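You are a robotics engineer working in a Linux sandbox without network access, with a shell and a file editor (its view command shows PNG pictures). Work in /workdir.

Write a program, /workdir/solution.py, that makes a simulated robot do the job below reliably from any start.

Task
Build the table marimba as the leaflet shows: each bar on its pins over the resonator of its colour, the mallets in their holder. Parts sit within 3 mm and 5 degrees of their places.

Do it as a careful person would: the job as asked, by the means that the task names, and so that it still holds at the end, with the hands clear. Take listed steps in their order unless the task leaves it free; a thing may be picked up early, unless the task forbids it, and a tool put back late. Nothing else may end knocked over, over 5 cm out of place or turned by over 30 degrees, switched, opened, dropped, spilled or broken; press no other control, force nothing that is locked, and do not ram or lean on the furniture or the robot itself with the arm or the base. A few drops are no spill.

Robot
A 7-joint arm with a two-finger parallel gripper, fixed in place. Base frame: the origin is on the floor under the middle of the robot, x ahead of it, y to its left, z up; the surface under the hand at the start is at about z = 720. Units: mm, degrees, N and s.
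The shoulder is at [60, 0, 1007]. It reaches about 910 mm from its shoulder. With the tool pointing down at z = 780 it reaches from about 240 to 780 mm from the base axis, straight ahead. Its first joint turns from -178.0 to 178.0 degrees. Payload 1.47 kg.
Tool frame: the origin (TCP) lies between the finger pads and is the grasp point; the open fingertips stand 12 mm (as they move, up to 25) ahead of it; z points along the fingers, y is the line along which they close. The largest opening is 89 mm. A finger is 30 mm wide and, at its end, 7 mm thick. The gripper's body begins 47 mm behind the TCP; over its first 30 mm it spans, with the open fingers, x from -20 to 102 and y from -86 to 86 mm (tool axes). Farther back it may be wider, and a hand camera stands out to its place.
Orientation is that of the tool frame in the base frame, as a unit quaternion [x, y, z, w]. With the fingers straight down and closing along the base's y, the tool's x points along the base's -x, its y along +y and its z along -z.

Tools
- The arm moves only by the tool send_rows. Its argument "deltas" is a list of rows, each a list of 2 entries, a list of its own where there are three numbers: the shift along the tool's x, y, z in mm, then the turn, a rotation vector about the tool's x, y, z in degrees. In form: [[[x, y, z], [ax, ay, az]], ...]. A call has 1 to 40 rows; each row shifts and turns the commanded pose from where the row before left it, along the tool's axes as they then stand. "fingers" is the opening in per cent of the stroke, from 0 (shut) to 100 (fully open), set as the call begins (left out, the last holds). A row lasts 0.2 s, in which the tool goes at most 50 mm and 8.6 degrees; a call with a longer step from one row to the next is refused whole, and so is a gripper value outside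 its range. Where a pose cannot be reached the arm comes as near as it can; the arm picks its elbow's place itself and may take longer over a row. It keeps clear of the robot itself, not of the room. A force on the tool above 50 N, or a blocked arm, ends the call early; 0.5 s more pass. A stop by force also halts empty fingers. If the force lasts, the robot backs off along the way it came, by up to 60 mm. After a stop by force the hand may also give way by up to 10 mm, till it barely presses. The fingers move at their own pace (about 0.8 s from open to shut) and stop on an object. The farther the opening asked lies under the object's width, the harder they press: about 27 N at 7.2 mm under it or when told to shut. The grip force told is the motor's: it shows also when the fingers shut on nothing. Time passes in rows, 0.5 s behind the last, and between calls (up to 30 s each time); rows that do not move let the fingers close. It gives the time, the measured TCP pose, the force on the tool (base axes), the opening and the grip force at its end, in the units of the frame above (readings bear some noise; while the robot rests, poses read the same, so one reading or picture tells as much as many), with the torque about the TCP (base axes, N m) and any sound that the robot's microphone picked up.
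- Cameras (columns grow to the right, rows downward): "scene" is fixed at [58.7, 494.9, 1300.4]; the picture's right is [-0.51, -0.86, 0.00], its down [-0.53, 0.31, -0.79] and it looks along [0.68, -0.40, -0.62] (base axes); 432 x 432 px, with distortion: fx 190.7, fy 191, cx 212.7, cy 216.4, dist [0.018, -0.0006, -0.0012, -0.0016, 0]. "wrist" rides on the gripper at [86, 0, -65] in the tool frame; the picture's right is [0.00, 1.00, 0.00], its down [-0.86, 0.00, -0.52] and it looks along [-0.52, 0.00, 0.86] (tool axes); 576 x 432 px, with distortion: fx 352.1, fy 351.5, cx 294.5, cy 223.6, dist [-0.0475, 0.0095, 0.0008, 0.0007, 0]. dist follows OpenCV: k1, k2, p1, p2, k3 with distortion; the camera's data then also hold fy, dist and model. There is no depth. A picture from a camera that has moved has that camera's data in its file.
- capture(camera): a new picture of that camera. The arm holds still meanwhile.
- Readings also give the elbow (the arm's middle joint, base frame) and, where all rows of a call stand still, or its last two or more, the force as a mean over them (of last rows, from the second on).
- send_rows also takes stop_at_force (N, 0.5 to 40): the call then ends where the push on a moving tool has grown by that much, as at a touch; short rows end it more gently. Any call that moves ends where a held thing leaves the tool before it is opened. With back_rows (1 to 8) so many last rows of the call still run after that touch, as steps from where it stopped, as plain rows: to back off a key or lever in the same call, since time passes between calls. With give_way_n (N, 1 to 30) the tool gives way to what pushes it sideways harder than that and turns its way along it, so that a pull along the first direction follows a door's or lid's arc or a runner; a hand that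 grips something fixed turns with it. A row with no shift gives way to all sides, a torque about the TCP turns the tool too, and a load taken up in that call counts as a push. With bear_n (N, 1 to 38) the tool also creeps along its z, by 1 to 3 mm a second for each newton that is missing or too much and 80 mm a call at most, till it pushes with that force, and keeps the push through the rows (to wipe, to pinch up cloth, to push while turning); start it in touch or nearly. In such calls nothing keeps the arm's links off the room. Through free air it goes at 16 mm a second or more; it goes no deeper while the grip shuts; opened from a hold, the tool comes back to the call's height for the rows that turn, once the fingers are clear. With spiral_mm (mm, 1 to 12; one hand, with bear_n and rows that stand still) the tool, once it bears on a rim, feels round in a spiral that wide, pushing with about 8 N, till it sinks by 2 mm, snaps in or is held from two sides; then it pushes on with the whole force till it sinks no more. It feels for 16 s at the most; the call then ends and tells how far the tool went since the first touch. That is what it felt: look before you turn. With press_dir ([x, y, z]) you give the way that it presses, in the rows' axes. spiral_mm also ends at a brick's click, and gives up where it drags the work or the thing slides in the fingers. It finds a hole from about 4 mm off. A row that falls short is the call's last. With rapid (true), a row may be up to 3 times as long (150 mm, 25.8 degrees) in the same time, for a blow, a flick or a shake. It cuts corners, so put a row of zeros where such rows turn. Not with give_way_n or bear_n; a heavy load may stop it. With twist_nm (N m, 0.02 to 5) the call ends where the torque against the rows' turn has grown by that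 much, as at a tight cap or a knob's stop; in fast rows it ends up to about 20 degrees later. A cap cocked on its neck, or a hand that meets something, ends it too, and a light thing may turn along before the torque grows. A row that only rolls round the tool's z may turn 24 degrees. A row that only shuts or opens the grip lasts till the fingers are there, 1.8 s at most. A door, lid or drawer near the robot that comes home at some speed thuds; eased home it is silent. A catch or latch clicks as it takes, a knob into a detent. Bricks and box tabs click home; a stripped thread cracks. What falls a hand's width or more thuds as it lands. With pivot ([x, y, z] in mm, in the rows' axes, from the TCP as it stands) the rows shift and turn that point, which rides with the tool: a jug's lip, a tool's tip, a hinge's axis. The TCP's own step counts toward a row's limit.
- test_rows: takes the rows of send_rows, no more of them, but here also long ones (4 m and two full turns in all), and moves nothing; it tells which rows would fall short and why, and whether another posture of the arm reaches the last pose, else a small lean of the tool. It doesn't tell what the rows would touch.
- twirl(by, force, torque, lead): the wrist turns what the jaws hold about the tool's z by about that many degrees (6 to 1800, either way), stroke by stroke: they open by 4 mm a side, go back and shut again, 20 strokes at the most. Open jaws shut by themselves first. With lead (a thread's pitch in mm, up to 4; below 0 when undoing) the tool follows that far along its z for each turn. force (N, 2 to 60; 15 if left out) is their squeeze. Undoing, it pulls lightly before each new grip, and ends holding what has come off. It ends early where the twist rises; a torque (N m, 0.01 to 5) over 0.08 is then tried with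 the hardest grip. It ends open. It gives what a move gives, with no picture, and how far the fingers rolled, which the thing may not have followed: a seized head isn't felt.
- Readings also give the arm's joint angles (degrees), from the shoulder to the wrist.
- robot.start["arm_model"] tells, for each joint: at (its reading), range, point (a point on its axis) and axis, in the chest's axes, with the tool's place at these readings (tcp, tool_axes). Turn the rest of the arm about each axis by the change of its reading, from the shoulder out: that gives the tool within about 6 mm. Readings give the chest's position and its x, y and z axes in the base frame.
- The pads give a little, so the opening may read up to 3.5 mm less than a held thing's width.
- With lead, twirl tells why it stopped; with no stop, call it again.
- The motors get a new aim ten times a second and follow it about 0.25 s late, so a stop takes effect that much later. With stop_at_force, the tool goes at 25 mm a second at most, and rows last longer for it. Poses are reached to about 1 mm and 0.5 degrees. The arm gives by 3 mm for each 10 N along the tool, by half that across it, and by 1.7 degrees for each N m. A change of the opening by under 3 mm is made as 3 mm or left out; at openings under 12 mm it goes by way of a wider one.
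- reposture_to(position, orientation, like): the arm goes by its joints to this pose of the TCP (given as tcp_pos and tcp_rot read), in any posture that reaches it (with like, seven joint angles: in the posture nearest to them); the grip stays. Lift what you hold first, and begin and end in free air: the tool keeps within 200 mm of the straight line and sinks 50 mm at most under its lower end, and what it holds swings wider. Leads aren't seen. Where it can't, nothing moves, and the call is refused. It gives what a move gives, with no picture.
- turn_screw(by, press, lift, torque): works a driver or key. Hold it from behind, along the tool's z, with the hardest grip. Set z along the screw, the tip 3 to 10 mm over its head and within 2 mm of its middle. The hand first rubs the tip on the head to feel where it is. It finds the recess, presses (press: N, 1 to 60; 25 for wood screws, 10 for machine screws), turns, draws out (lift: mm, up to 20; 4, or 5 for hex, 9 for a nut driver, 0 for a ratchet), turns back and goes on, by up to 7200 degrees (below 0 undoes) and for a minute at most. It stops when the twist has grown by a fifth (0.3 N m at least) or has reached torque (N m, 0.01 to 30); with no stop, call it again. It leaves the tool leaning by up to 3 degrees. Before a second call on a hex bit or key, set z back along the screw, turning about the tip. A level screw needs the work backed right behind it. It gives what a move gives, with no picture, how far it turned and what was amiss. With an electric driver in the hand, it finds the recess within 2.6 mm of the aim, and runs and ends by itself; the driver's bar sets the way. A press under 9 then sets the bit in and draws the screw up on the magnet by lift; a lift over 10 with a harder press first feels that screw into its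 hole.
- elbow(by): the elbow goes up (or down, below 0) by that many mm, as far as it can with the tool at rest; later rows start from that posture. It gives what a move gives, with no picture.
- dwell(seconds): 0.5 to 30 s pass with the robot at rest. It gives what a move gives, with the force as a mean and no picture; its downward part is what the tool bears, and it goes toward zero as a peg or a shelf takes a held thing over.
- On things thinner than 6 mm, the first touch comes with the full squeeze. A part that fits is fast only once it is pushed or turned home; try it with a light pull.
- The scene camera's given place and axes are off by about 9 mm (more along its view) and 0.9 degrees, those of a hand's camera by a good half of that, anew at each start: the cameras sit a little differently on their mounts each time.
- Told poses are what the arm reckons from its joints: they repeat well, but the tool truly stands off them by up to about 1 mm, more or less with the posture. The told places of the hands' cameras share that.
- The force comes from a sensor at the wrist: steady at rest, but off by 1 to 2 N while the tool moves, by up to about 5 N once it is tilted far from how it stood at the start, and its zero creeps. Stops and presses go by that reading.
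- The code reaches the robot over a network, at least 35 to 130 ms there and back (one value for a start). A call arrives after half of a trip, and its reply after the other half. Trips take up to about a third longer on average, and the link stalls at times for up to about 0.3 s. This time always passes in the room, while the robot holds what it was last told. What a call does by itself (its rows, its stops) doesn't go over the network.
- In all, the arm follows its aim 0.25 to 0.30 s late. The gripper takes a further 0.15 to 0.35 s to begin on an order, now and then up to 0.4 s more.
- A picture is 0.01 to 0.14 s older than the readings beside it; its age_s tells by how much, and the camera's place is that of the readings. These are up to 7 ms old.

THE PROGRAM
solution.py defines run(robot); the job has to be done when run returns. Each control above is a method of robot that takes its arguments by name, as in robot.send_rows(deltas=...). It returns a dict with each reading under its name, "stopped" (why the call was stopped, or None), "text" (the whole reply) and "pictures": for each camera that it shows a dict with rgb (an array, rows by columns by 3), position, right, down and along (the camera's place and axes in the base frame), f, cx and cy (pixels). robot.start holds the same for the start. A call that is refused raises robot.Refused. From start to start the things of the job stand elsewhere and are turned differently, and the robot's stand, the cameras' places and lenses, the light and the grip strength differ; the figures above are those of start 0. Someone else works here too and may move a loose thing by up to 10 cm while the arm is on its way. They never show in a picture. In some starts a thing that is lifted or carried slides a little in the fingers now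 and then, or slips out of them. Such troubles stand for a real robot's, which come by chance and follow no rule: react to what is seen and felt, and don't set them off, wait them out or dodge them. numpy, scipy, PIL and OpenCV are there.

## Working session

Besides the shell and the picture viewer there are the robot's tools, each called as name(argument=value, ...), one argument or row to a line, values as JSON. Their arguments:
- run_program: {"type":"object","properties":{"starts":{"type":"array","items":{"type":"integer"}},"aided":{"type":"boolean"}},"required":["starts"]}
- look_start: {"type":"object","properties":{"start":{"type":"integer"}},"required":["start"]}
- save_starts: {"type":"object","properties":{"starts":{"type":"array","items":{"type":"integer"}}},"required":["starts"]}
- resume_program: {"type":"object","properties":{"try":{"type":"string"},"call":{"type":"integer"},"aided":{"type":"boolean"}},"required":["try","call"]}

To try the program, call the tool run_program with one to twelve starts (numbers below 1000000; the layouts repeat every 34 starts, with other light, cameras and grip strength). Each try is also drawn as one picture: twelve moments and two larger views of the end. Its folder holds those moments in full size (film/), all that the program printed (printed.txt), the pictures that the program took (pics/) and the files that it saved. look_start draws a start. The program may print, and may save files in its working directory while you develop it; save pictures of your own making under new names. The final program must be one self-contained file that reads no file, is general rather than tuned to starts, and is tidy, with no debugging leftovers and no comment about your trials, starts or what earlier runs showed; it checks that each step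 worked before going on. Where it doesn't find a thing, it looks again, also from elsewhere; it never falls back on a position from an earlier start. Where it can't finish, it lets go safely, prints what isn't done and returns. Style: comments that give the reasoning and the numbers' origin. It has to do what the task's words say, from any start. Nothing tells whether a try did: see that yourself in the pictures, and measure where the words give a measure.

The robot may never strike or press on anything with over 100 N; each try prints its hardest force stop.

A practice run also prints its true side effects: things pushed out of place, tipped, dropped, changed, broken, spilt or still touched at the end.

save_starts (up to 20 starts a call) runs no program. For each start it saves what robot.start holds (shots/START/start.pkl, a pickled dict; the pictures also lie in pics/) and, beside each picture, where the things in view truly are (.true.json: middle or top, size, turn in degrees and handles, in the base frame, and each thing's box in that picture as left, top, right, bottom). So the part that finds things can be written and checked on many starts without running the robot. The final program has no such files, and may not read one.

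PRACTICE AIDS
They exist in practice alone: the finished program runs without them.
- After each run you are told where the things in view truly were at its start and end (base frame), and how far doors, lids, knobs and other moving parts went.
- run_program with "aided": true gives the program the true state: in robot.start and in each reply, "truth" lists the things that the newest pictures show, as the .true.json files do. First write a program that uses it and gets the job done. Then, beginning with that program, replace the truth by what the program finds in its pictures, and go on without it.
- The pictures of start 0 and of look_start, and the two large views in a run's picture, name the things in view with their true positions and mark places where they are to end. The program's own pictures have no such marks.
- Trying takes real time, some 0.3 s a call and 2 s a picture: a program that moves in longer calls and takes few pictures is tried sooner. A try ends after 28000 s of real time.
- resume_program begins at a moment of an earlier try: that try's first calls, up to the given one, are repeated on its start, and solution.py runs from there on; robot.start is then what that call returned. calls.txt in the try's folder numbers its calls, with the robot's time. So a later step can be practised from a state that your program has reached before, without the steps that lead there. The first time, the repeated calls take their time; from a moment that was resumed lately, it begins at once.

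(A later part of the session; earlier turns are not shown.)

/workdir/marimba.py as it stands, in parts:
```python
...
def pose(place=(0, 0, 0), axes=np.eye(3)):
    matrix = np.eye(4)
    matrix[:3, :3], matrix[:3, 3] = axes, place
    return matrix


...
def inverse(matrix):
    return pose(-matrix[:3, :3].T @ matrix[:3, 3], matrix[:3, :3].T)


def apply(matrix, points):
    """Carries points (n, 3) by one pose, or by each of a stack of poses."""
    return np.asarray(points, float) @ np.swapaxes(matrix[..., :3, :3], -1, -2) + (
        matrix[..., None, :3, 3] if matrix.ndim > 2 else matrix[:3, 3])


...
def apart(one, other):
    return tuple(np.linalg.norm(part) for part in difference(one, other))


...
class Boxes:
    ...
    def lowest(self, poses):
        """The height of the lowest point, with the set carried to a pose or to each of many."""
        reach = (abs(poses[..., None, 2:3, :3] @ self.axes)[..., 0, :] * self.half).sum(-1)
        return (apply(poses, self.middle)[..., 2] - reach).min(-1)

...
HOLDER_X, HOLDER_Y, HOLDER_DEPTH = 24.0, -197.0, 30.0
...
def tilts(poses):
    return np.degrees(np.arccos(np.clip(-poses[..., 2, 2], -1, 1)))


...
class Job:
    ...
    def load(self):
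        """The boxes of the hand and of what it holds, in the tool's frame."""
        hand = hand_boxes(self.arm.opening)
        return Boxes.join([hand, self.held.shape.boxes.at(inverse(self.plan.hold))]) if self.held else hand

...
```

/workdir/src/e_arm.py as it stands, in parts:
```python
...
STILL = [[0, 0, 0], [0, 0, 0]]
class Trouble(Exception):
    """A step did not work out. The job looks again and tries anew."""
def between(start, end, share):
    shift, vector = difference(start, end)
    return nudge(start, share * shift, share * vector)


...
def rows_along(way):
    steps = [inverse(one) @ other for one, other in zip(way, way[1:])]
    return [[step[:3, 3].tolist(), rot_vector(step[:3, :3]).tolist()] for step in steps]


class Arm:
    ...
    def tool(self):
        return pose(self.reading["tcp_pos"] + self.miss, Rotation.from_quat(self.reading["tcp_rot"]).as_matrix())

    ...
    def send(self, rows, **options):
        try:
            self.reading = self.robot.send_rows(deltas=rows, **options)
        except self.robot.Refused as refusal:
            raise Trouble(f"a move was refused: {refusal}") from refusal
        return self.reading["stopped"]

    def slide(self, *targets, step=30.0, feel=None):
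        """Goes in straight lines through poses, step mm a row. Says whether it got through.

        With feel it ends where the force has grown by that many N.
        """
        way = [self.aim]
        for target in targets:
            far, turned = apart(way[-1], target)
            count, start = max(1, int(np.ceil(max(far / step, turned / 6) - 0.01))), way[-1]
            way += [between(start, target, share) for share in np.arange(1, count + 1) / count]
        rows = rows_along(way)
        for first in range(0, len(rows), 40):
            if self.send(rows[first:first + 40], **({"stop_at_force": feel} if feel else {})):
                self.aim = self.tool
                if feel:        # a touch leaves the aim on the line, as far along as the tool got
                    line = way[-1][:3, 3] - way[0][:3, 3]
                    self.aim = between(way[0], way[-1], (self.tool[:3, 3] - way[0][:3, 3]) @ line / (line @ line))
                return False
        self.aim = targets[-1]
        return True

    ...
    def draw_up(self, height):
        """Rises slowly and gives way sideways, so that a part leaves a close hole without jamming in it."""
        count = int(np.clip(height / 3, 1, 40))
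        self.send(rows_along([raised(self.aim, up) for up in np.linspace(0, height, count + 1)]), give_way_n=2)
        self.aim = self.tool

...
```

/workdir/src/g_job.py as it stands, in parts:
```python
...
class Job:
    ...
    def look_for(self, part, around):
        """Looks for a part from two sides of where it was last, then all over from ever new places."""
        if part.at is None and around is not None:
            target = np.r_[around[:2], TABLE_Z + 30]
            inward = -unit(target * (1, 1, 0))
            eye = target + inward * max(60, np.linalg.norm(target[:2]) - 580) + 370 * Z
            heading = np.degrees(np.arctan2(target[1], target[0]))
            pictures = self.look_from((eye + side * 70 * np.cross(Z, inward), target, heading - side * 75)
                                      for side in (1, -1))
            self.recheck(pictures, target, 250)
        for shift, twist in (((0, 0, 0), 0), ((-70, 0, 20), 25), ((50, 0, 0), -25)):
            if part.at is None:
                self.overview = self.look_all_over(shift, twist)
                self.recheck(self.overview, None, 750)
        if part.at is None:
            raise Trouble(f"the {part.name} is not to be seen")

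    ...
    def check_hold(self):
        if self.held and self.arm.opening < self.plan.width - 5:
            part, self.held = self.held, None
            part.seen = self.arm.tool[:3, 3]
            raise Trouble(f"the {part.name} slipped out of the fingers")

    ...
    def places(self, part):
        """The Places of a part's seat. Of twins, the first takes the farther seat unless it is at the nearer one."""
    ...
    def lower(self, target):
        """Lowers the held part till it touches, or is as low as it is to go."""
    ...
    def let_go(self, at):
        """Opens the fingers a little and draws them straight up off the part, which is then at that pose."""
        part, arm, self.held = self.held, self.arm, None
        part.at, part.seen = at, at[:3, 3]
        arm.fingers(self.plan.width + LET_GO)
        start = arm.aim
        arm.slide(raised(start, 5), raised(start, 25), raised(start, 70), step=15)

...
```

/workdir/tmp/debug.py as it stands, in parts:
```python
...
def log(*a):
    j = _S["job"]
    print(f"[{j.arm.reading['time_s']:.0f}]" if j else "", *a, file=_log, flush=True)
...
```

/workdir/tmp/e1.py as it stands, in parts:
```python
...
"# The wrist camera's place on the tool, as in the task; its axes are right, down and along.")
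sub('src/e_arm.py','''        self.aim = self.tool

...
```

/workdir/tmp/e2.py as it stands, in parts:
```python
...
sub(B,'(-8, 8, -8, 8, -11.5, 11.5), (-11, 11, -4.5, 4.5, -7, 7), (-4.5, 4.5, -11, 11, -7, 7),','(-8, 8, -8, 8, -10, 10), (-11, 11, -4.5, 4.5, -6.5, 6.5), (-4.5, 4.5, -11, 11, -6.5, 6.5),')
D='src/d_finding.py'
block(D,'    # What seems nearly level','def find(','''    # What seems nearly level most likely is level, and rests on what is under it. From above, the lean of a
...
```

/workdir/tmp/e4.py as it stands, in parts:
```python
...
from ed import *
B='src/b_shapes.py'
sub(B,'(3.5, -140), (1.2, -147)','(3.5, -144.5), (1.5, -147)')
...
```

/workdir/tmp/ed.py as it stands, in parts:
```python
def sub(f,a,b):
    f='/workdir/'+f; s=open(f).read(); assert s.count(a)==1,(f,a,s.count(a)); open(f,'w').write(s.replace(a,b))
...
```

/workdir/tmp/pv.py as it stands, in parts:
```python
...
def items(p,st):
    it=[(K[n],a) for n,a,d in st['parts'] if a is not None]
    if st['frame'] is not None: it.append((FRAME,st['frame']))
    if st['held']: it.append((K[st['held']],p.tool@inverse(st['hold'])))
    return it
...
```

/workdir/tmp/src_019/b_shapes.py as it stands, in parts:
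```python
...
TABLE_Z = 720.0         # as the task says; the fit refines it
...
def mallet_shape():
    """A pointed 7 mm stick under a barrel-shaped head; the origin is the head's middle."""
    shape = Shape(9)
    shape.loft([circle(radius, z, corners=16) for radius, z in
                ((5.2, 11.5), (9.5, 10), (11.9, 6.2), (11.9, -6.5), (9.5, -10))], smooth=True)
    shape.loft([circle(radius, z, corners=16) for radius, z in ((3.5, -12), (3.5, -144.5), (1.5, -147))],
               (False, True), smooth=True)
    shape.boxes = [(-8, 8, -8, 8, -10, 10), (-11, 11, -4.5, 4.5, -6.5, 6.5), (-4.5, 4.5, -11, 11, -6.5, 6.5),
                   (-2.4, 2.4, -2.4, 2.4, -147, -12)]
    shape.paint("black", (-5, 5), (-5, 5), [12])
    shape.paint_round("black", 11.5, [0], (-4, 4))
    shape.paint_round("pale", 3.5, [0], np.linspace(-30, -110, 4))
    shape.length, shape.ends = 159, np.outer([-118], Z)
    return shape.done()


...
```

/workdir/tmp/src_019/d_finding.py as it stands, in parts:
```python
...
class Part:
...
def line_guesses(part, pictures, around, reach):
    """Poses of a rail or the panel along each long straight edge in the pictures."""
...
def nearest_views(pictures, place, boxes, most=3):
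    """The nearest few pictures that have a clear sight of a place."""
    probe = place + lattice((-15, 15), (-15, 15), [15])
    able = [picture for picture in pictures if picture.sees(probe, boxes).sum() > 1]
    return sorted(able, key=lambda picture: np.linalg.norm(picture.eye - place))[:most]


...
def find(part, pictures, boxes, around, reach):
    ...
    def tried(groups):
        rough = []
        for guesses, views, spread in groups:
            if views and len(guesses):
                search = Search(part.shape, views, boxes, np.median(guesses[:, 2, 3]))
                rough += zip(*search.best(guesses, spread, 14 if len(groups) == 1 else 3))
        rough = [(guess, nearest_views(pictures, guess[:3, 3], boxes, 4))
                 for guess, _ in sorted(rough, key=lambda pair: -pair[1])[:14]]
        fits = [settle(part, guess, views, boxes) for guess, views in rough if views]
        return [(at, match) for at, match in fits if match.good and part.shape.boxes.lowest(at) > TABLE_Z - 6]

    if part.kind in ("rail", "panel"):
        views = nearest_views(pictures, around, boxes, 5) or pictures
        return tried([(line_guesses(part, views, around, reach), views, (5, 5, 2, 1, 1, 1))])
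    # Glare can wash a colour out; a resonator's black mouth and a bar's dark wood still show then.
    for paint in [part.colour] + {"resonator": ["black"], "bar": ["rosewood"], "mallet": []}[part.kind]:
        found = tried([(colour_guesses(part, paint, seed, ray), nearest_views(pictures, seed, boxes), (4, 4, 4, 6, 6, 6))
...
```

```bash
cd /workdir && sed -n 330,600p src/g_job.py
```

```text
            far, turned = apart(planned, part.at)
            paths, cost, _ = self.planner(part).takings(part.at, plan.width, plan.hold[None])
            if far < 6 and turned < 8 and np.isfinite(cost[0]):
                return plan._replace(path=paths[0]), places
        raise Trouble(f"the {part.name} is not where it seemed to be")

    def take(self, part, plan):
        arm, grip = self.arm, plan.path[0]
        self.arrive(arm.slide(plan.path[2], grip @ pose(-35 * Z), step=20))
        # Fingertips that are to end just over something go on till they touch it: that gives the deepest hold.
        by_touch = finger_boxes(plan.width).gaps(self.fixed(), grip @ pose(1.5 * Z))[0] < 0
        if not arm.slide(grip @ pose(2 * by_touch * Z), step=4, feel=5):
            if apply(inverse(grip), arm.tool[:3, 3])[2] < -2:
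                arm.slide(plan.path[3], step=15)
                part.at = None
                raise Trouble(f"the fingers met something on their way to the {part.name}")
        # The frame is light: a part that jams in it would drag it along.
        in_frame = part.shape.boxes.gaps(Boxes.join([FRAME.boxes.at(self.frame), self.boxes_of(True)]), part.at)[0] < -2
        arm.close_gently() if in_frame else arm.fingers(0)
        # The pads give by up to 3.5 mm.
        if not plan.width - 4.5 < arm.opening < plan.width + 2.5:
            arm.fingers(plan.opening)
            arm.slide(plan.path[3], step=15)
            part.at = None
            raise Trouble(f"the fingers did not close on the {part.name} as they should")
        self.held, self.plan = part, plan._replace(hold=inverse(part.at) @ arm.aim)
        part.origin, part.at = part.at, None
        if in_frame:
            arm.draw_up(way_in(part) + 5)
        start = arm.aim
        self.arrive(arm.slide(raised(start, 6), raised(start, 16), raised(start, LIFT), step=12))

    def sight_held(self):
        """Looks at the held part. Gives the picture and the part's pose in it, and notes how it is held."""
        part, picture = self.held, self.look()
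        guess, things, axes = picture.tool @ inverse(self.plan.hold), self.things(), picture.tool[:3, :3]

        def fitted(start, reaches, play, bonus=0.0):
            at = fit(part.shape, start, [picture], things, reaches, play, axes)
            return Match(part.shape, at, [picture], things, within=1.2).edges + bonus, at

        # One picture leaves depth and pitch vague, so unless it clearly says otherwise the part is as it was taken.
        firm = (0.4, 0.5, 0.4, 0.3, 0.3, 0.3)
        sliding = (6, 1, 6, 1, 8, 1)        # between flat pads it can only slide, and turn about their axis
        if part.kind == "mallet":           # a round head turns every way, but cannot slide far and still be held
            firm, sliding = (1.5, 0.5, 0.1, 3, 3, 1), (3, 0.5, 1, 8, 8, 1)
        fits = [fitted(guess, (12, 9) + WIDE if part.kind == "mallet" else (6,) + WIDE[2:], firm, 0.07),
                fitted(guess, (12, 9) + WIDE, sliding)]
        if max(score for score, _ in fits) < 0.75:
            pad = picture.tool @ pose(18 * Z)
            slips = spread_over(lattice(range(-12, 13, 3), [0], range(-15, 10, 3)),
                                [rot(by * Y) for by in np.arange(-40, 41, 2.5)])
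            search = Search(part.shape, [picture], NOTHING, guess[2, 3])
            fits += [fitted(at, WIDE, sliding) for at in search.best(pad @ slips @ inverse(pad) @ guess, (0.7,) * 6)[0]]
        score, at = max(fits, key=lambda pair: pair[0])
        if score > 0.55:
            self.plan = self.plan._replace(hold=inverse(at) @ picture.tool)
        return picture, score > 0.55

    def line_up(self, places):
        """Holds the part over its goal and checks that by sight. Gives the tool's pose with the part in its goal."""
        part = self.held
        for _ in range(6):
            before = self.plan
            self.travel(raised(before.goal, places.rise) @ before.hold, before.goal @ before.hold)
            picture, seen = self.sight_held()
            self.check_hold()
            far, turned = apart(before.hold, self.plan.hold)
            if far > 3 or turned > 3:       # it has slid: the fingers may need other room now
                plan = self.planner(part).choose(None, [(before.width, self.plan.hold[None], np.zeros(1))], places)
                if plan is None:
                    raise Trouble(f"the {part.name} has slid too far in the fingers")
                self.plan = self.plan._replace(goal=plan.goal, drop=plan.drop)
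                continue
            if places.final:
                self.track_frame([picture])
                self.plan = self.plan._replace(goal=self.seat_near(part, self.plan.goal))
            return self.plan.goal @ self.plan.hold
        raise Trouble(f"the {part.name} keeps sliding in the fingers")

    def start_in(self, target):
        """Starts a long part into its seat. Gives the target, mended by what was felt, or None if an end stays out.

        An end that lands beside its slot or dowel makes hardly any force, since the part turns in the fingers at
        0.4 N m, but it shows in the torque. That end is rubbed about in steps of 1.5 mm, less than its play.
        """
        arm, mouth = self.arm, way_in(self.held)
        arm.slide(raised(target, mouth + 4), step=3)
        free, along, end = arm.wrench, self.plan.goal[:3, 0], np.zeros(3)
        for back, aside in ((0, 0), (1.5, 0), (0, 1.5), (0, -1.5), (1.5, -1.5), (1.5, 1.5)):
            tried = nudge(target, aside * np.cross(Z, end) - back * end)
            arm.slide(raised(tried, mouth - 4), step=2)
            self.check_hold()
            force, torque = arm.wrench - free
            tipping = np.cross(Z, torque) @ along
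            if force[2] < 3 and abs(tipping) < 0.15:
                return tried
            end = end if end.any() else along * np.copysign(1, tipping)
        # The ends are out of the camera's sight: the part may well stand out farther at this one than thought.
        self.plan = self.plan._replace(hold=inverse(nudge(self.plan.goal, 1.5 * end)) @ self.plan.goal @ self.plan.hold)
        return None

    def lower(self, target):
        """Lowers the held part till it touches, or is as low as it is to go."""
        arm, drop = self.arm, self.plan.drop
        above = arm.aim[2, 3] - target[2, 3]
        end = raised(target, drop or -4)
        if above > 14:
            arm.slide(raised(target, above - 2), step=3)
        if above - drop < 14 or arm.slide(raised(end, 10), step=4.5, feel=7):
            arm.slide(end, step=2, feel=6)
        self.check_hold()

    def work_in(self, target, search):
        """Helps a part that has stuck on its way in. Says whether it is home.

        On a taper it needs only a push and a hand that gives way; on a rim the hand has to search.
        """
        arm = self.arm
        for manner in [{"give_way_n": 2}] + search * [{"spiral_mm": 3}]:
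            # A part that has missed its hole stands 11 mm too high at the least.
            left = arm.tool[2, 3] - target[2, 3] - self.plan.drop
            if left > 4.5 and (self.held.kind != "mallet" or left < HOLDER_DEPTH - 2):     # a point would only skid
                arm.press(min(1.5 + left / 12, 8), **manner)
                self.check_hold()
        left = arm.tool[2, 3] - target[2, 3] - self.plan.drop
        if self.plan.drop and left < -1:
            arm.slide(raised(arm.aim, -left), step=4)
        return left < 6

    def lean(self, target):
        """Leaves a mallet as upright as it will stay: on its point it topples right across the hole's play.

        Moving the head 7 mm aside levers the point to one wall; moving it 4 mm to the other side then levers the
        point to the hole's middle. The stick rests on the rim, with its own middle 2.3 mm off the axis.
        """
        arm = self.arm
        outward = np.copysign(1, (target[:3, 3] - apply(self.frame, HOLDER_Y * Y)) @ target[:3, 1]) * Y
        down = raised(target, arm.tool[2, 3] - target[2, 3] - 0.5)
        up = raised(down, 2)
        arm.slide(up, up @ pose(-7 * outward), up @ pose(4 * outward), down @ pose(4 * outward), step=1)

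    def put(self, places):
        """Brings the held part to its goal, lets go and checks in a picture that it is there."""
        part, arm = self.held, self.arm
        for attempt in range(5):
            target = self.line_up(places)
            height = arm.aim[2, 3]
            if places.final and part.kind in ("panel", "rail"):
                target = self.start_in(target)
            if target is not None:
                self.lower(target)
                if not places.final or self.work_in(target, attempt > 0):
                    break
            arm.draw_up(height - arm.tool[2, 3])
            self.check_hold()
            if attempt % 2:
                self.look_at_frame()
        else:
            raise Trouble(f"the {part.name} does not go in")
        if places.final and part.kind == "mallet":
            self.lean(target)
        self.let_go(self.plan.goal)
        picture = self.look()
        if not places.final:
            part.moves += 1
            self.recheck([picture], part.seen, 150, part)
            return
        self.track_frame([picture])
        part.done = self.sits(part, [picture]) or self.sits(part, self.look_at_frame())
        if not part.done:
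            part.at = None
            raise Trouble(f"the {part.name} did not stay in its place")

    def sits(self, part, pictures):
        """Whether pictures show a part in its seat. It is sought at the seat's height: depth is hard to see."""
        guess = seat = self.seat_near(part, part.at)
        things, leans = self.things(part), part.kind == "mallet"
        if leans:
            guess = leanings(seat)[Search(part.shape, pictures, things, seat[2, 3]).scores(leanings(seat)).argmax()]
        at = fit(part.shape, guess, pictures, things, WIDE, (2, 2, 0.1, *[1 if leans else 0.1] * 2, 2))
        # No part has more than 2 mm of play where it meets what takes it.
        miss = np.linalg.norm(apply(at, part.shape.ends) - apply(seat, part.shape.ends), axis=1).max()
        if miss > 3 or Match(part.shape, at, pictures, things, within=1.5).edges < 0.65:
            return False
        part.at = at
        return True

    def look_at_frame(self):
        pictures = self.look_from((apply(self.frame, eye), apply(self.frame, target), yaw)
                                  for eye, target, yaw in INSPECTION)
        if not pictures:
            raise Trouble("the arm finds no way to look at the frame")
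        self.track_frame(pictures)
        return pictures

    def let_go(self, at):
        """Opens the fingers a little and draws them straight up off the part, which is then at that pose."""
        part, arm, self.held = self.held, self.arm, None
        part.at, part.seen = at, at[:3, 3]
        arm.fingers(self.plan.width + LET_GO)
        start = arm.aim
        arm.slide(raised(start, 5), raised(start, 25), raised(start, 70), step=15)

    def put_back(self):
        """Sets the held part down where it was taken from."""
        part = self.held
        self.plan = self.plan._replace(goal=part.origin, drop=0)
        try:
            self.travel(raised(part.origin, LIFT) @ self.plan.hold, part.origin @ self.plan.hold)
            self.lower(part.origin @ self.plan.hold)
        except Trouble:
            if self.held:
                self.arm.slide(raised(self.arm.aim, TABLE_Z - self.load().lowest(self.arm.aim)), step=4, feel=4)
        if self.held:
            self.let_go(self.arm.aim @ inverse(self.plan.hold))

    def install(self, part):
        """One go at a part. Says what went wrong, if anything."""
        try:
            while not part.done:
                plan, places = self.approach(part)
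                self.take(part, plan)
                self.put(places)
        except Trouble as trouble:
            print(f"{part.name}: {trouble}")
            if self.held:
                self.put_back()

    def build(self):
        """Goes through the leaflet's steps. Each is checked from three sides before the next one covers it."""
        self.find_the_frame()
        self.locate(self.overview)
        resonators, panel, rails, bars, mallets = ([part for part in self.parts if part.kind == kind]
                                                   for kind in ("resonator", "panel", "rail", "bar", "mallet"))
        # Those that stand go first, the tallest first: they topple at a touch.
        resonators.sort(key=lambda part: 0 if part.at is None else -part.at[2, 3])
        for step in (resonators, panel, rails, bars[:4], bars, bars + mallets):
            for _ in range(4):
                for part in step:
                    self.install(part)
                pictures = self.look_at_frame()
                for part in step:
                    if part.done and not self.sits(part, pictures):
                        print(f"{part.name}: it has left its place")
                        part.done, part.at = False, None
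                if all(part.done for part in step):
                    break
            else:
                raise Trouble("a step of the leaflet could not be finished")

    def give_up(self):
        """Sets down what is held and takes the hand out of the way."""
        try:
            if self.held:
                self.put_back()
            self.arm.slide(raised(self.arm.aim, max(0.0, TABLE_Z + 250 - self.load().lowest(self.arm.aim))), feel=10)
        except Trouble as trouble:
            print("The hand could not be taken away:", trouble)


def run(robot):
    job = Job(robot)
    try:
        job.build()
    except Exception as trouble:        # whatever the cause, the hand must not be left holding a part
        print("Stopped:", trouble)
        job.give_up()
    left = [part.name for part in job.parts if not part.done]
    print("Not done: " + ", ".join(left) if left else "The marimba is built.")
```

```bash
cd /workdir && cat tmp/debug.py tmp/jb.py tmp/res.py tmp/lg.sh mk.sh build.sh tmp/ed.py; ls runs | tail -5
```

```text
# ---- debugging
import time as _time, pickle as _pickle, traceback as _tb
np.set_printoptions(precision=2, suppress=True, linewidth=200)
_log = open("log.txt", "w")
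_S = dict(n=0, job=None, t=_time.process_time())
def log(*a):
    j = _S["job"]
    print(f"[{j.arm.reading['time_s']:.0f}]" if j else "", *a, file=_log, flush=True)
def _wrap(cls, name, after):
    f = getattr(cls, name)
    def g(self, *a, **k):
        try:
            r = f(self, *a, **k)
        except Trouble as e:
            log("  !", name, e); raise
        after(self, r, *a, **k)
        return r
    setattr(cls, name, g)
def _d(a, b): return np.concatenate(difference(a, b))
def _init(self, r, *a): _S["job"] = self
_wrap(Job, "__init__", _init)
def _look(self, p):
    _S["n"] += 1
    st = dict(rgb=cv2.imencode(".png", p.rgb.astype(np.uint8))[1], told=p.told, focal=p.focal, centre=p.centre, dist=p.dist, opening=self.arm.opening, E=self.mount_error, mount=self.arm.mount, miss=self.arm.miss,
              aim=self.arm.aim, frame=self.frame, leaflet=self.leaflet, parts=[(q.name, q.at, q.done) for q in self.parts], held=self.held and self.held.name, hold=self.plan and self.plan.hold, goal=self.plan and self.plan.goal)
    _pickle.dump(st, open(f"p{_S['n']:03}.pkl", "wb"))
    log("  pic", _S["n"], "lag", _d(self.arm.aim, p.tool), "q", self.arm.joints.round())
_wrap(Job, "look", _look)
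_wrap(Job, "find_the_frame", lambda s, r: log("frame", s.frame[:3, 3], rot_vector(s.frame[:3, :3]), "E", _d(np.eye(4), s.mount_error), "leaflet", s.leaflet is not None and s.leaflet[:3, 3]))
_wrap(Job, "locate", lambda s, r, *a: log("  located; missing", [p.name for p in s.missing()]))
def _prep(s, r, part):
    p = r[0]
    log(part.name.upper(), part.at[:3, 3].round(), f"cost {p.cost:.1f} w{p.width:.0f}/{p.opening:.0f} tilt {tilts(p.path[0]):.0f}/{tilts(p.goal @ p.hold):.0f} drop {p.drop:.0f} final {r[1].final}", "hold", p.hold[:3, 3])
_wrap(Job, "prepare", _prep)
_wrap(Job, "approach", lambda s, r, part: log("  approach: moved", _d(s.arm.aim, r[0].path[3])))
_wrap(Job, "take", lambda s, r, *a: log("  took: width", s.arm.opening, s.arm.reading["grasp_force"], "F", s.arm.reading["force"]))
def _send(s, r, rows, **k):
    _S["sends"] = _S.get("sends", 0) + 1
    if r and "by as much as was asked" not in r: log("  stop:", r[:18] if "by as much as was asked" in r else r[:150], "F", s.reading["force"], "T", s.reading["torque"], "w", s.opening)
    t = s.reading["text"]
    for w in ("sound", "heard", "short"):
        if w in t and not r: log("  text:", t[max(0, t.index(w) - 60):t.index(w) + 100].replace("\n", " "))
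_wrap(Arm, "send", _send)
def _swing(s, r, target, joints):
    if not r or abs(s.joints - joints).max() > 25: log("  swing", r, s.reading["stopped"], joints.round(), s.joints.round())
_wrap(Arm, "swing", _swing)
_wrap(Job, "lower", lambda s, r, target: log("  lowered", _d(target, s.arm.tool), "F", s.arm.reading["force"], "T", s.arm.reading["torque"]))
_wrap(Arm, "press", lambda s, r, t, **k: log("  PRESS", k, s.tool[:3, 3], "F", s.reading["force"]))
_wrap(Job, "work_in", lambda s, r, target, search: r or log("  NOT IN", _d(target, s.arm.tool)))
_si = Job.start_in
def _start(self, target):
    n = _S.get("sends", 0); r = _si(self, target)
    log("  start_in" if _S["sends"] - n == 2 else "  RUBBED", _S["sends"] - n - 2, r is not None and _d(target, r), "W", self.arm.wrench.ravel())
    return r
Job.start_in = _start
_sh = Job.sight_held
def _sight(self):
    h = self.plan.hold; r = _sh(self)
    m = Match(self.held.shape, r[0].tool @ inverse(self.plan.hold), [r[0]], self.things(), within=1.5)
    log("  held: change", _d(inverse(h), inverse(self.plan.hold)), f"edges {m.edges:.2f} paint {m.paint:.2f} n {m.count}")
    return r
Job.sight_held = _sight
_tf = Job.track_frame
def _track(self, pictures):
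    f = self.frame; r = _tf(self, pictures)
    if self.frame is f or apart(f, self.frame)[0] > 1.0: log("  FRAME", len(pictures), _d(f, self.frame)[[0, 1, 5]], "total", _d(self.tray, self.frame)[[0, 1, 5]])
    return r
Job.track_frame = _track
def _sits(s, r, part, pictures):
    seat = s.seat_near(part, part.at); m = Match(part.shape, part.at, pictures, s.things(part), within=1.5)
    log("  sits" if r else "  NOT SITTING", part.name, len(pictures), f"edges {m.edges:.2f} n {m.count}", _d(seat, part.at))
_wrap(Job, "sits", _sits)
for _n in ("travel", "put", "line_up", "look_for"): _wrap(Job, _n, lambda *a, **k: None)
_run = run
def run(robot):
    try:
        _run(robot)
    except Exception:
        log(_tb.format_exc()); print(_tb.format_exc()[-600:])
    log("cpu", round(_time.process_time() - _S["t"]), "pictures", _S["n"])
_b = Job.build
def _build(self):
    try: _b(self)
    except Trouble: raise
    except Exception: log("Error", _tb.format_exc()); raise
Job.build = _build
from pv import *
import re
class Fake:
    Refused=Exception
    def __init__(s,st): s.start=st
def getjob(run,n):
    run=glob.glob(f'/workdir/runs/{run}*')[0];start=int(re.search(r'start(\d+)',run).group(1))
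    p,st=getpic(run,n);first=pickle.load(open(f'{run}/p010.pkl','rb'))
    j=Job(Fake(pickle.load(open(f'/workdir/shots/{start%34}/start.pkl','rb'))))
    j.mount_error,j.frame,j.tray,j.leaflet=st['E'],st['frame'],first['frame'],st['leaflet']
    pool=list(j.parts)
    for name,at,done in st['parts']:
        q=[a for a in pool if a.name==name][0];pool.remove(q);q.at,q.done=at,done
    j.overview=[getpic(run,k)[0] for k in range(1,10)]
    for v in j.overview: v.camera=v.told@st['E']
    j.arm.aim=st['aim'];j.p={q.name:q for q in j.parts}
    return j,p,st
"""res.py RUN PIC [extra.py]: solution.py that resumes just before that picture, with the Job's state of then."""
import sys,pickle,glob,os,re,numpy as np
run=glob.glob(f'/workdir/runs/{sys.argv[1]}*')[0];n=int(sys.argv[2]);start=re.search(r'start(\d+)',run).group(1)
calls=[l.split() for l in open(run+'/calls.txt') if l.strip() and l.split()[0].isdigit()]
caps=[int(c[0]) for c in calls if c[-1]=='capture']
st=pickle.load(open(f'{run}/p{n:03}.pkl','rb'));first=pickle.load(open(f'{run}/p010.pkl','rb'))
S=pickle.load(open(f'/workdir/shots/{int(start)%34}/start.pkl','rb'))
L=lambda a:None if a is None else np.asarray(a).tolist()
state=dict(model={k:L(v) if not isinstance(v,str) else v for k,v in S['arm_model'].items()},chest=L(S['chest position']),E=L(st['E']),frame=L(st['frame']),tray=L(first['frame']),leaflet=L(st['leaflet']),parts=[(a,L(b),c) for a,b,c in st['parts']],aim=L(st['aim']))
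os.system('/workdir/mk.sh')
open('/workdir/solution.py','a').write(f'''
_ST={state!r}
_A=lambda a: None if a is None else np.array(a)
def _resumed(self):
    self.mount_error,self.frame,self.tray,self.leaflet=(_A(_ST[k]) for k in ("E","frame","tray","leaflet"))
    pool=list(self.parts)
    for name,at,done in _ST["parts"]:
        part=[p for p in pool if p.name==name][0];pool.remove(part);part.at,part.done=_A(at),done
    self.arm.aim=_A(_ST["aim"])
Job.find_the_frame=_resumed
_loc=Job.locate
Job.locate=lambda s,pics,*a: pics and _loc(s,pics,*a)
_laf=Job.look_at_frame;_inst=Job.install;_sts=Job.sits
def _inst2(s,part):
    if not part.done: Job.look_at_frame=_laf;Job.sits=_sts
    return _inst(s,part)
Job.install=_inst2;Job.look_at_frame=lambda s:[];Job.sits=lambda *a:True
_run2=run
def run(robot):
    robot.start["arm_model"]=_ST["model"];robot.start["chest position"]=_ST["chest"]
    _run2(robot)
'''+(open(sys.argv[3]).read() if len(sys.argv)>3 else ''))
print(os.path.basename(run),'call',caps[n-1]-1)
#!/bin/bash
# brief log: only what is unusual
for r in "$@"; do for d in /workdir/runs/$r*; do echo "== $(basename $d) $(tail -1 $d/log.txt)"
sed 's/  */ /g' $d/log.txt | awk '/ cost /{cur=$0; shown=0; if ($0 ~ /final False/ || $0 !~ /drop 0/ || $0 !~ /cost [0-5]\./) {sub(/ hold.*/,""); print; shown=1}; next} /PRESS|RUBBED|NOT |! (put|take|approach|find)|FRAME|stop:|text:|swing|Error|missing \[.+\]/{ if(!shown && cur!=""){c=cur; sub(/ hold.*/,"",c); print c; shown=1}; print}' | cut -c1-${W:-125} | head -${N:-40}; done; done
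#!/bin/bash
cd /workdir; ./build.sh; cat marimba.py tmp/debug.py > solution.py; python -m pyflakes marimba.py 2>/dev/null; python -c "import marimba"
#!/bin/bash
cd /workdir; cat src/[a-z]_*.py > ${1:-marimba.py}
def sub(f,a,b):
    f='/workdir/'+f; s=open(f).read(); assert s.count(a)==1,(f,a,s.count(a)); open(f,'w').write(s.replace(a,b))
def block(f,a,b,new):
    f='/workdir/'+f; s=open(f).read(); assert s.count(a)==1,(f,a,s.count(a)); i=s.index(a); j=s.index(b,i+1) if b else len(s); open(f,'w').write(s[:i]+new+s[j:])
019_start6
019_start7
019_start9
020_start14
021_start14
```

```bash
cd /workdir && grep -h "sits mallet 1\|SITTING mallet" runs/019*/log.txt runs/018*/log.txt | sed 's/  */ /g' | cut -c1-130; python - <<'E'
import re,glob,collections
import numpy as np
d=collections.defaultdict(list)
for f in glob.glob('/workdir/runs/01[789]*/log.txt'):
    cur=None
    for l in open(f):
        if ' cost ' in l: cur=[k for k in ('RESONATOR','PANEL','RAIL','BAR','MALLET') if k in l][0]
        if 'lowered' in l:
            v=[float(x) for x in re.search(r'lowered \[(.*?)\]',l).group(1).split()]
            d[cur].append(v[2])
for k,v in d.items(): print(k,len(v),np.percentile(v,[0,2,10,50,90,98,100]).round(1), np.sort(v)[:6])
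E
```

```text
[598] sits mallet 1 edges 0.87 n 42 [ 4.81 2.97 -0.12 -2.07 1.69 0.06]
[631] sits mallet 1 edges 0.80 n 36 [ 0.06 5.12 -0.11 -2.03 0.14 -0.01]
[641] NOT SITTING mallet 3 edges 0.83 n 38 [ 0.06 5.12 -0.11 -2.03 0.14 -0.01]
[631] sits mallet 1 edges 0.89 n 41 [ 2.84 2.31 -0.06 -0.96 1.08 0.1 ]
[662] sits mallet 1 edges 0.90 n 36 [-1.2 -3.75 -0.07 1.46 -0.48 -0.02]
[691] sits mallet 1 edges 0.88 n 38 [ 3.25 -0.1 -0.02 -0.07 1.15 0.06]
[724] sits mallet 1 edges 0.89 n 40 [-2.63 2.41 -0.05 -0.97 -0.48 0.01]
[779] sits mallet 1 edges 0.86 n 40 [ 3.2 2.44 -0.06 -1.01 1.21 -0.01]
[814] sits mallet 1 edges 0.90 n 38 [-3.11 2.52 -0.05 -1.04 -0.64 0.09]
[755] sits mallet 1 edges 0.89 n 41 [ 3.67 4.76 -0.12 -2.22 1.33 0.1 ]
[789] sits mallet 1 edges 0.91 n 41 [-4.39 3.57 -0.12 -1.37 -1.55 0.06]
[665] sits mallet 1 edges 0.89 n 41 [ 2.84 2.78 -0.06 -1.2 1.04 0.01]
[699] sits mallet 1 edges 0.91 n 40 [-3.55 4.62 -0.11 -1.93 -1.13 0.05]
[867] sits mallet 1 edges 0.89 n 40 [ 3.59 -0.22 -0.05 -0.42 1.44 -0.13]
[900] sits mallet 1 edges 0.91 n 41 [-2.13 -2.87 -0.06 1.1 -0.7 -0.07]
[706] sits mallet 1 edges 0.91 n 40 [ 4.24 4. -0.12 -1.84 1.53 0.08]
[738] sits mallet 1 edges 0.90 n 38 [-2.05 4.26 -0.11 -1.37 -0.97 0.03]
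[676] sits mallet 1 edges 0.85 n 42 [ 2.46 7.71 -0.21 -3.61 0.76 0.17]
[687] sits mallet 1 edges 0.90 n 38 [ 6.87 -0.49 -0.21 0.07 3.31 0.31]
[699] sits mallet 1 edges 0.88 n 38 [-2.82 -4.7 -0.16 1.54 -1.51 -0.19]
[714] sits mallet 1 edges 0.85 n 42 [ 2.47 3.45 -0.06 -1.81 0.55 -0.07]
[729] sits mallet 1 edges 0.86 n 40 [-1.24 -0.01 -0.01 -0.67 -0.79 -0.03]
[742] sits mallet 1 edges 0.91 n 40 [ 0.75 2.76 -0.02 -0.84 0.43 0.13]
[752] sits mallet 1 edges 0.90 n 37 [ 4.14 -3.96 -0.16 1.48 1.9 0.16]
[764] sits mallet 1 edges 0.90 n 38 [ 6.63 4.73 -0.16 -2.37 2.81 0.08]
[779] sits mallet 1 edges 0.89 n 41 [-1.6 1.01 -0.01 -0.97 -0.56 -0.09]
[793] sits mallet 1 edges 0.86 n 40 [ 1.85 2.47 -0.02 -1. 0.6 0.07]
[806] sits mallet 1 edges 0.88 n 38 [ 7.07 -1.33 -0.25 0.47 3.57 0.42]
[818] sits mallet 1 edges 0.90 n 38 [ 7.18 -0.9 -0.21 0.07 3.38 0.08]
[830] sits mallet 1 edges 0.91 n 39 [-2.99 -4.2 -0.12 1.55 -0.72 -0.05]
[844] sits mallet 1 edges 0.89 n 40 [ 2.37 3.54 -0.06 -1.69 0.53 0.11]
[859] sits mallet 1 edges 0.90 n 37 [ 6.76 -2.37 -0.25 0.74 3.39 0.11]
[874] sits mallet 1 edges 0.91 n 39 [-1.46 -0.02 -0.01 0.02 -1.02 0.03]
[884] sits mallet 1 edges 0.91 n 41 [-8.59 0.93 -0.31 -0.48 -3.9 -0.23]
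[896] sits mallet 1 edges 0.89 n 40 [ 3.2 5.92 -0.12 -2.95 0.85 0.21]
[911] sits mallet 1 edges 0.91 n 40 [-2.11 0.1 -0.01 -0.57 -0.73 -0. ]
[925] sits mallet 1 edges 0.91 n 39 [-0.56 -0.46 0.01 -0.11 -0.32 -0.08]
[938] sits mallet 1 edges 0.90 n 36 [ 7.31 -1.38 -0.25 0.3 3.66 0.47]
RESONATOR 90 [-0.4 -0.3  0.4  0.9  7.2 70.8 78. ] [-0.43 -0.27 -0.25 -0.18 -0.15 -0.07]
PANEL 10 [-2.4 -2.1 -0.8  0.1  0.3  0.4  0.4] [-2.45 -0.62 -0.16  0.    0.04  0.1 ]
RAIL 24 [-3.7 -2.2 -0.1  0.2  4.9  5.9  6.2] [-3.71 -0.32 -0.06 -0.03  0.03  0.04]
BAR 56 [-0.3 -0.2 -0.1  0.2  0.6  0.8  1. ] [-0.34 -0.2  -0.16 -0.1  -0.09 -0.09]
MALLET 20 [-0.4 -0.3 -0.2  0.1  2.  19.6 30.1] [-0.38 -0.29 -0.21 -0.13 -0.08 -0.04]
```

```bash
cd /workdir && export OMP_NUM_THREADS=1 OPENBLAS_NUM_THREADS=1 && ./mk.sh && cd tmp && cat pv.py | head -40; python - <<'E'
from jb import *
import glob,re
for run in sorted(glob.glob('/workdir/runs/019*')):
    lines=open(run+'/log.txt').read().split('\n');n=0
    for l in lines:
        m=re.search(r' pic (\d+)',l)
        if m:n=int(m.group(1))
        if 'sits mallet 1' in l:
            v=np.array([float(x) for x in re.findall(r'\[(.*?)\]',l)[1].split()])
            st=pickle.load(open(f'{run}/p{n:03}.pkl','rb'))
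            tgt=st['goal']@st['hold']
            out=np.copysign(1,(tgt[:3,3]-apply(st['frame'],HOLDER_Y*Y))@tgt[:3,1])*tgt[:3,1]
            side=np.cross(Z,out)
            print(run[-8:],n,'tilt %.0f'%tilts(tgt),'out',out[:2].round(2),'toolz',tgt[:2,2].round(2),'along %.1f side %.1f'%(v[:3]@out,v[:3]@side),'hold',st['hold'][:3,3].round(1), inverse(st['hold'])[:3,3].round(1))
E
```

```text
from common import *
K={p.name:p.shape for p in kit()}
def getpic(run,n):
    st=pickle.load(open(f'{run}/p{n:03}.pkl','rb'));t=st['told']
    d=dict(rgb=cv2.imdecode(st['rgb'],1),f=st['focal'][0],fy=st['focal'][1],cx=st['centre'][0],cy=st['centre'][1],dist=st['dist'],right=t[:3,0],down=t[:3,1],along=t[:3,2],position=t[:3,3])
    return Picture(d,st['opening'],st.get('mount',MOUNT),st['E']),st
def items(p,st):
    it=[(K[n],a) for n,a,d in st['parts'] if a is not None]
    if st['frame'] is not None: it.append((FRAME,st['frame']))
    if st['held']: it.append((K[st['held']],p.tool@inverse(st['hold'])))
    return it
if __name__=='__main__':
    run=glob.glob(f'runs/{sys.argv[1]}*')[0];sc=float(sys.argv[2]);ids=[int(a) for a in sys.argv[4:]]
    ims=[]
    for n in ids:
        p,st=getpic(run,abs(n));ims.append(draw(p,items(p,st) if n>0 else [],sc))
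    grid(ims,int(sys.argv[3]),'tmp/o.png',ids)
_start10 78 tilt 1 out [0.86 0.5 ] toolz [-0.01  0.01] along 5.7 side 0.2 hold [ 0.1  0.3 11.4] [ 0.5 -0.1 11.4]
_start10 81 tilt 10 out [-0.  1.] toolz [0.17 0.  ] along 5.1 side -0.1 hold [ 0.1  2.7 11.4] [ 0.7  0.2 11.7]
_start12 81 tilt 2 out [0.87 0.5 ] toolz [-0.02  0.03] along 3.6 side 0.6 hold [ 0.1 -0.1 11.3] [ 0.3 -0.  11.3]
_start12 84 tilt 10 out [ 0. -1.] toolz [ 0.17 -0.  ] along 3.7 side -1.2 hold [-0.1  2.9 10.7] [ 1.  -0.2 11. ]
_start18 91 tilt 9 out [1.   0.01] toolz [ 0.01 -0.16] along 3.2 side -0.1 hold [-1.4  0.8 11.2] [-0.3  0.1 11.3]
_start18 94 tilt 1 out [-0.5   0.87] toolz [-0.01 -0.01] along 3.4 side 1.1 hold [ 0.  -0.7 11.5] [-0.5 -0.1 11.5]
_start19 101 tilt 2 out [0.87 0.5 ] toolz [-0.02  0.03] along 4.0 side 0.5 hold [ 0.7 -0.2 11.2] [-0.1  0.5 11.2]
_start19 104 tilt 0 out [-0.5   0.87] toolz [-0.01  0.  ] along 3.7 side 1.4 hold [ 0.1  0.3 11.7] [ 0.3  0.2 11.7]
9_start2 99 tilt 1 out [1. 0.] toolz [ 0.01 -0.01] along 3.7 side 4.8 hold [-2.9  1.6 11. ] [ 3.2  0.1 11. ]
9_start2 102 tilt 0 out [-0.5   0.87] toolz [0.01 0.  ] along 5.3 side 2.0 hold [ 0.9  1.3 11.4] [ 1.5  0.1 11.4]
9_start4 90 tilt 0 out [0.86 0.5 ] toolz [ 0. -0.] along 3.9 side 1.0 hold [ 0.7  0.8 10.9] [ 1.   0.3 10.9]
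9_start4 93 tilt 1 out [-0.5   0.87] toolz [-0.01 -0.01] along 5.8 side 0.8 hold [ 0.2 -0.1 11.9] [ 0.   0.2 11.9]
9_start7 121 tilt 0 out [1. 0.] toolz [0. 0.] along 3.6 side -0.2 hold [-0.1  0.4 11.2] [ 0.5 -0.1 11.2]
9_start7 124 tilt 1 out [-0.5  -0.87] toolz [-0.01  0.01] along 3.5 side -0.4 hold [-0.1 -0.2 11.6] [-0.   0.  11.6]
9_start9 93 tilt 1 out [0.87 0.5 ] toolz [0.01 0.  ] along 5.7 side 1.4 hold [ 0.5  1.1 11. ] [ 1.1 -0.  11. ]
9_start9 96 tilt 0 out [-0.5   0.87] toolz [-0.01  0.  ] along 4.7 side -0.3 hold [ 0.3  0.1 11.5] [-0.2  0.1 11.5]
```

```bash
cd /workdir/tmp && python - <<'E'
from ed import *
# 1 rail ends
sub('src/d_finding.py','''        return [(at, match) for at, match in fits if match.good and part.shape.boxes.lowest(at) > TABLE_Z - 6]

    if part.kind in ("rail", "panel"):
        views = nearest_views(pictures, around, boxes, 5) or pictures
        return tried([(line_guesses(part, views, around, reach), views, (5, 5, 2, 1, 1, 1))])
''','''        return [(at, match) for at, match in fits if match.good and part.shape.boxes.lowest(at) > TABLE_Z - 6]

    if part.kind in ("rail", "panel"):
        views = nearest_views(pictures, around, boxes, 5) or pictures
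        found = tried([(line_guesses(part, views, around, reach), views, (5, 5, 2, 1, 1, 1))])
        return [(at, match) for at, match in found if match.ends > 0.66]
''')
# 3 ease out
sub('src/e_arm.py','''        rows = rows_along(way)
        for first''','''        if apart(*way[-2:])[0] > 16:        # after a sudden stop the arm would swing on by some mm
            way[-1:-1] = [between(*way[-2:], share) for share in (0.6, 0.87)]
        rows = rows_along(way)
        for first''')
sub('src/g_job.py','''        self.check_hold()
        far, turned = apart(self.arm.tool, self.arm.aim)
        if far > 2 or turned > 1: ''','''        if apart(self.arm.tool, self.arm.aim)[0] > 2:
            self.arm.send([STILL] * 3)      # it may not have come to rest yet
        self.check_hold()
        far, turned = apart(self.arm.tool, self.arm.aim)
        if far > 2 or turned > 1: ''')
# 2 no touch
sub('src/g_job.py','''        """Lowers the held part till it touches, or is as low as it is to go."""''','''        """Lowers the held part till it touches, or is as low as it is to go. Says whether it met anything."""''')
sub('src/g_job.py','''            arm.slide(end, step=2, feel=6)
        self.check_hold()
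''','''            arm.slide(end, step=2, feel=6)
        self.check_hold()
        return arm.tool[2, 3] > end[2, 3] + 0.7
''')
sub('src/g_job.py','''                self.lower(target)
                if not places.final''','''                if not self.lower(target) and part.kind in ("panel", "rail", "bar"):
                    arm.draw_up(height - arm.tool[2, 3])
                    raise Trouble(f"nothing bears the {part.name}, so it is not held as it seemed")
                if not places.final''')
sub('src/g_job.py','''        """Sets the held part down where it was taken from."""''','''        """Sets the held part down where it was taken from. It is looked for anew before the next go."""''')
sub('src/g_job.py','''            self.let_go(self.arm.aim @ inverse(self.plan.hold))
''','''            self.let_go(self.arm.aim @ inverse(self.plan.hold))
        part.at = None
''')
# 5 look_for
sub('src/g_job.py','''            eye = target + inward * max(60, np.linalg.norm(target[:2]) - 580) + 370 * Z
''','''            far = np.linalg.norm(target[:2])
            eye = target + inward * (far - np.clip(far - 60, 430, 580)) + 370 * Z       # where the arm moves freely
''')
# 4 mallet
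sub('src/b_shapes.py','shape.length, shape.ends = 159, np.outer([-118], Z)','shape.length, shape.ends = 159, np.zeros((1, 3))')
sub('src/g_job.py','''        # No part has more than 2 mm of play where it meets what takes it.
''','''        # No part has more than 2 mm of play where it meets what takes it; at a mallet's head that makes 9 mm.
''')
sub('src/g_job.py','if miss > 3 or Match','if miss > (10 if leans else 3) or Match')
sub('src/g_job.py','''            raise Trouble(f"the {part.name} did not stay in its place")
''','''            raise Trouble(f"the {part.name} did not stay in its place")
        # With its head 5.5 mm off, a mallet's middle is 3 mm off: it is better set again.
        if part.kind == "mallet" and apart(part.at, self.plan.goal)[0] > 5.5 and part.moves < 2:
            part.done, part.moves = False, part.moves + 1
''')
sub('src/g_job.py','moving it 4 mm to the other side','moving it 3.6 mm to the other side')
sub('src/g_job.py','with its own middle 2.3 mm off the axis','with its own middle 2 mm off the axis')
sub('src/g_job.py','up @ pose(4 * outward), down @ pose(4 * outward)','up @ pose(3.6 * outward), down @ pose(3.6 * outward)')
E
grep -n "def way_up" -A3 ../src/g_job.py | head; cat common.py | head -30
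```

```text
189:    def way_up(self, path, things, height):
190-        """A pose over the path's last with the load above a height, and the joints there. Nearer in, if need be."""
191-        last = path[-1]
192-        lift = max(0.0, height - self.load().lowest(last))
import sys,pickle,glob,time,os
sys.path.insert(0,'/workdir');sys.path.insert(0,'/workdir/tmp')
from marimba import *
from vm import grid
np.set_printoptions(precision=2,suppress=True,linewidth=200)
def draw(pic,items,sc=2,crop=None):
    im=cv2.resize(pic.rgb[:,:,::-1].astype(np.uint8),None,fx=sc,fy=sc,interpolation=cv2.INTER_CUBIC)
    B=Boxes.join([s.boxes.at(T) for s,T in items])
    for s,T in items:
        i,px,n=pic.edge_points(s.edges,T,B);t=n[:,::-1]*(1,-1)
        for a,b in zip(px-t,px+t):
            cv2.line(im,tuple((((a+.5)*sc-.5)*16).astype(int)),tuple((((b+.5)*sc-.5)*16).astype(int)),(255,0,255),1,cv2.LINE_AA,4)
    if crop is not None:
        c=pic.project(crop[0][None])[0][0]*sc;h=crop[1]
        im=cv2.getRectSubPix(im,(2*h,2*h),(float(c[0]),float(c[1])))
    return im
def load(s):
    f=f'runs/007_start{s}/views.pkl'
    D=pickle.load(open(f,'rb'));P=[Picture(v['pic'],88.7,np.eye(4)) for v in D['views']]
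    c=f.replace('views','cams')
    if not os.path.exists(c):
        T,E=calibrate(pickle.load(open(f.replace('views','cal'),'rb'))[0],P)
        pickle.dump((T,E,[p.camera for p in P]),open(c,'wb'))
    T,E,C=pickle.load(open(c,'rb'))
    for p,k in zip(P,C):p.camera=k
    tr={}
    for v in D['views']:
        for t in (v['truth']['things'] if isinstance(v['truth'],dict) else v['truth']): tr.setdefault(t['name'],{})[tuple(t['centre'])]=t
    return D,P,T,E,tr
STARTS=[3,5,8,11,15,17,20,23,27,29,30,32]
```

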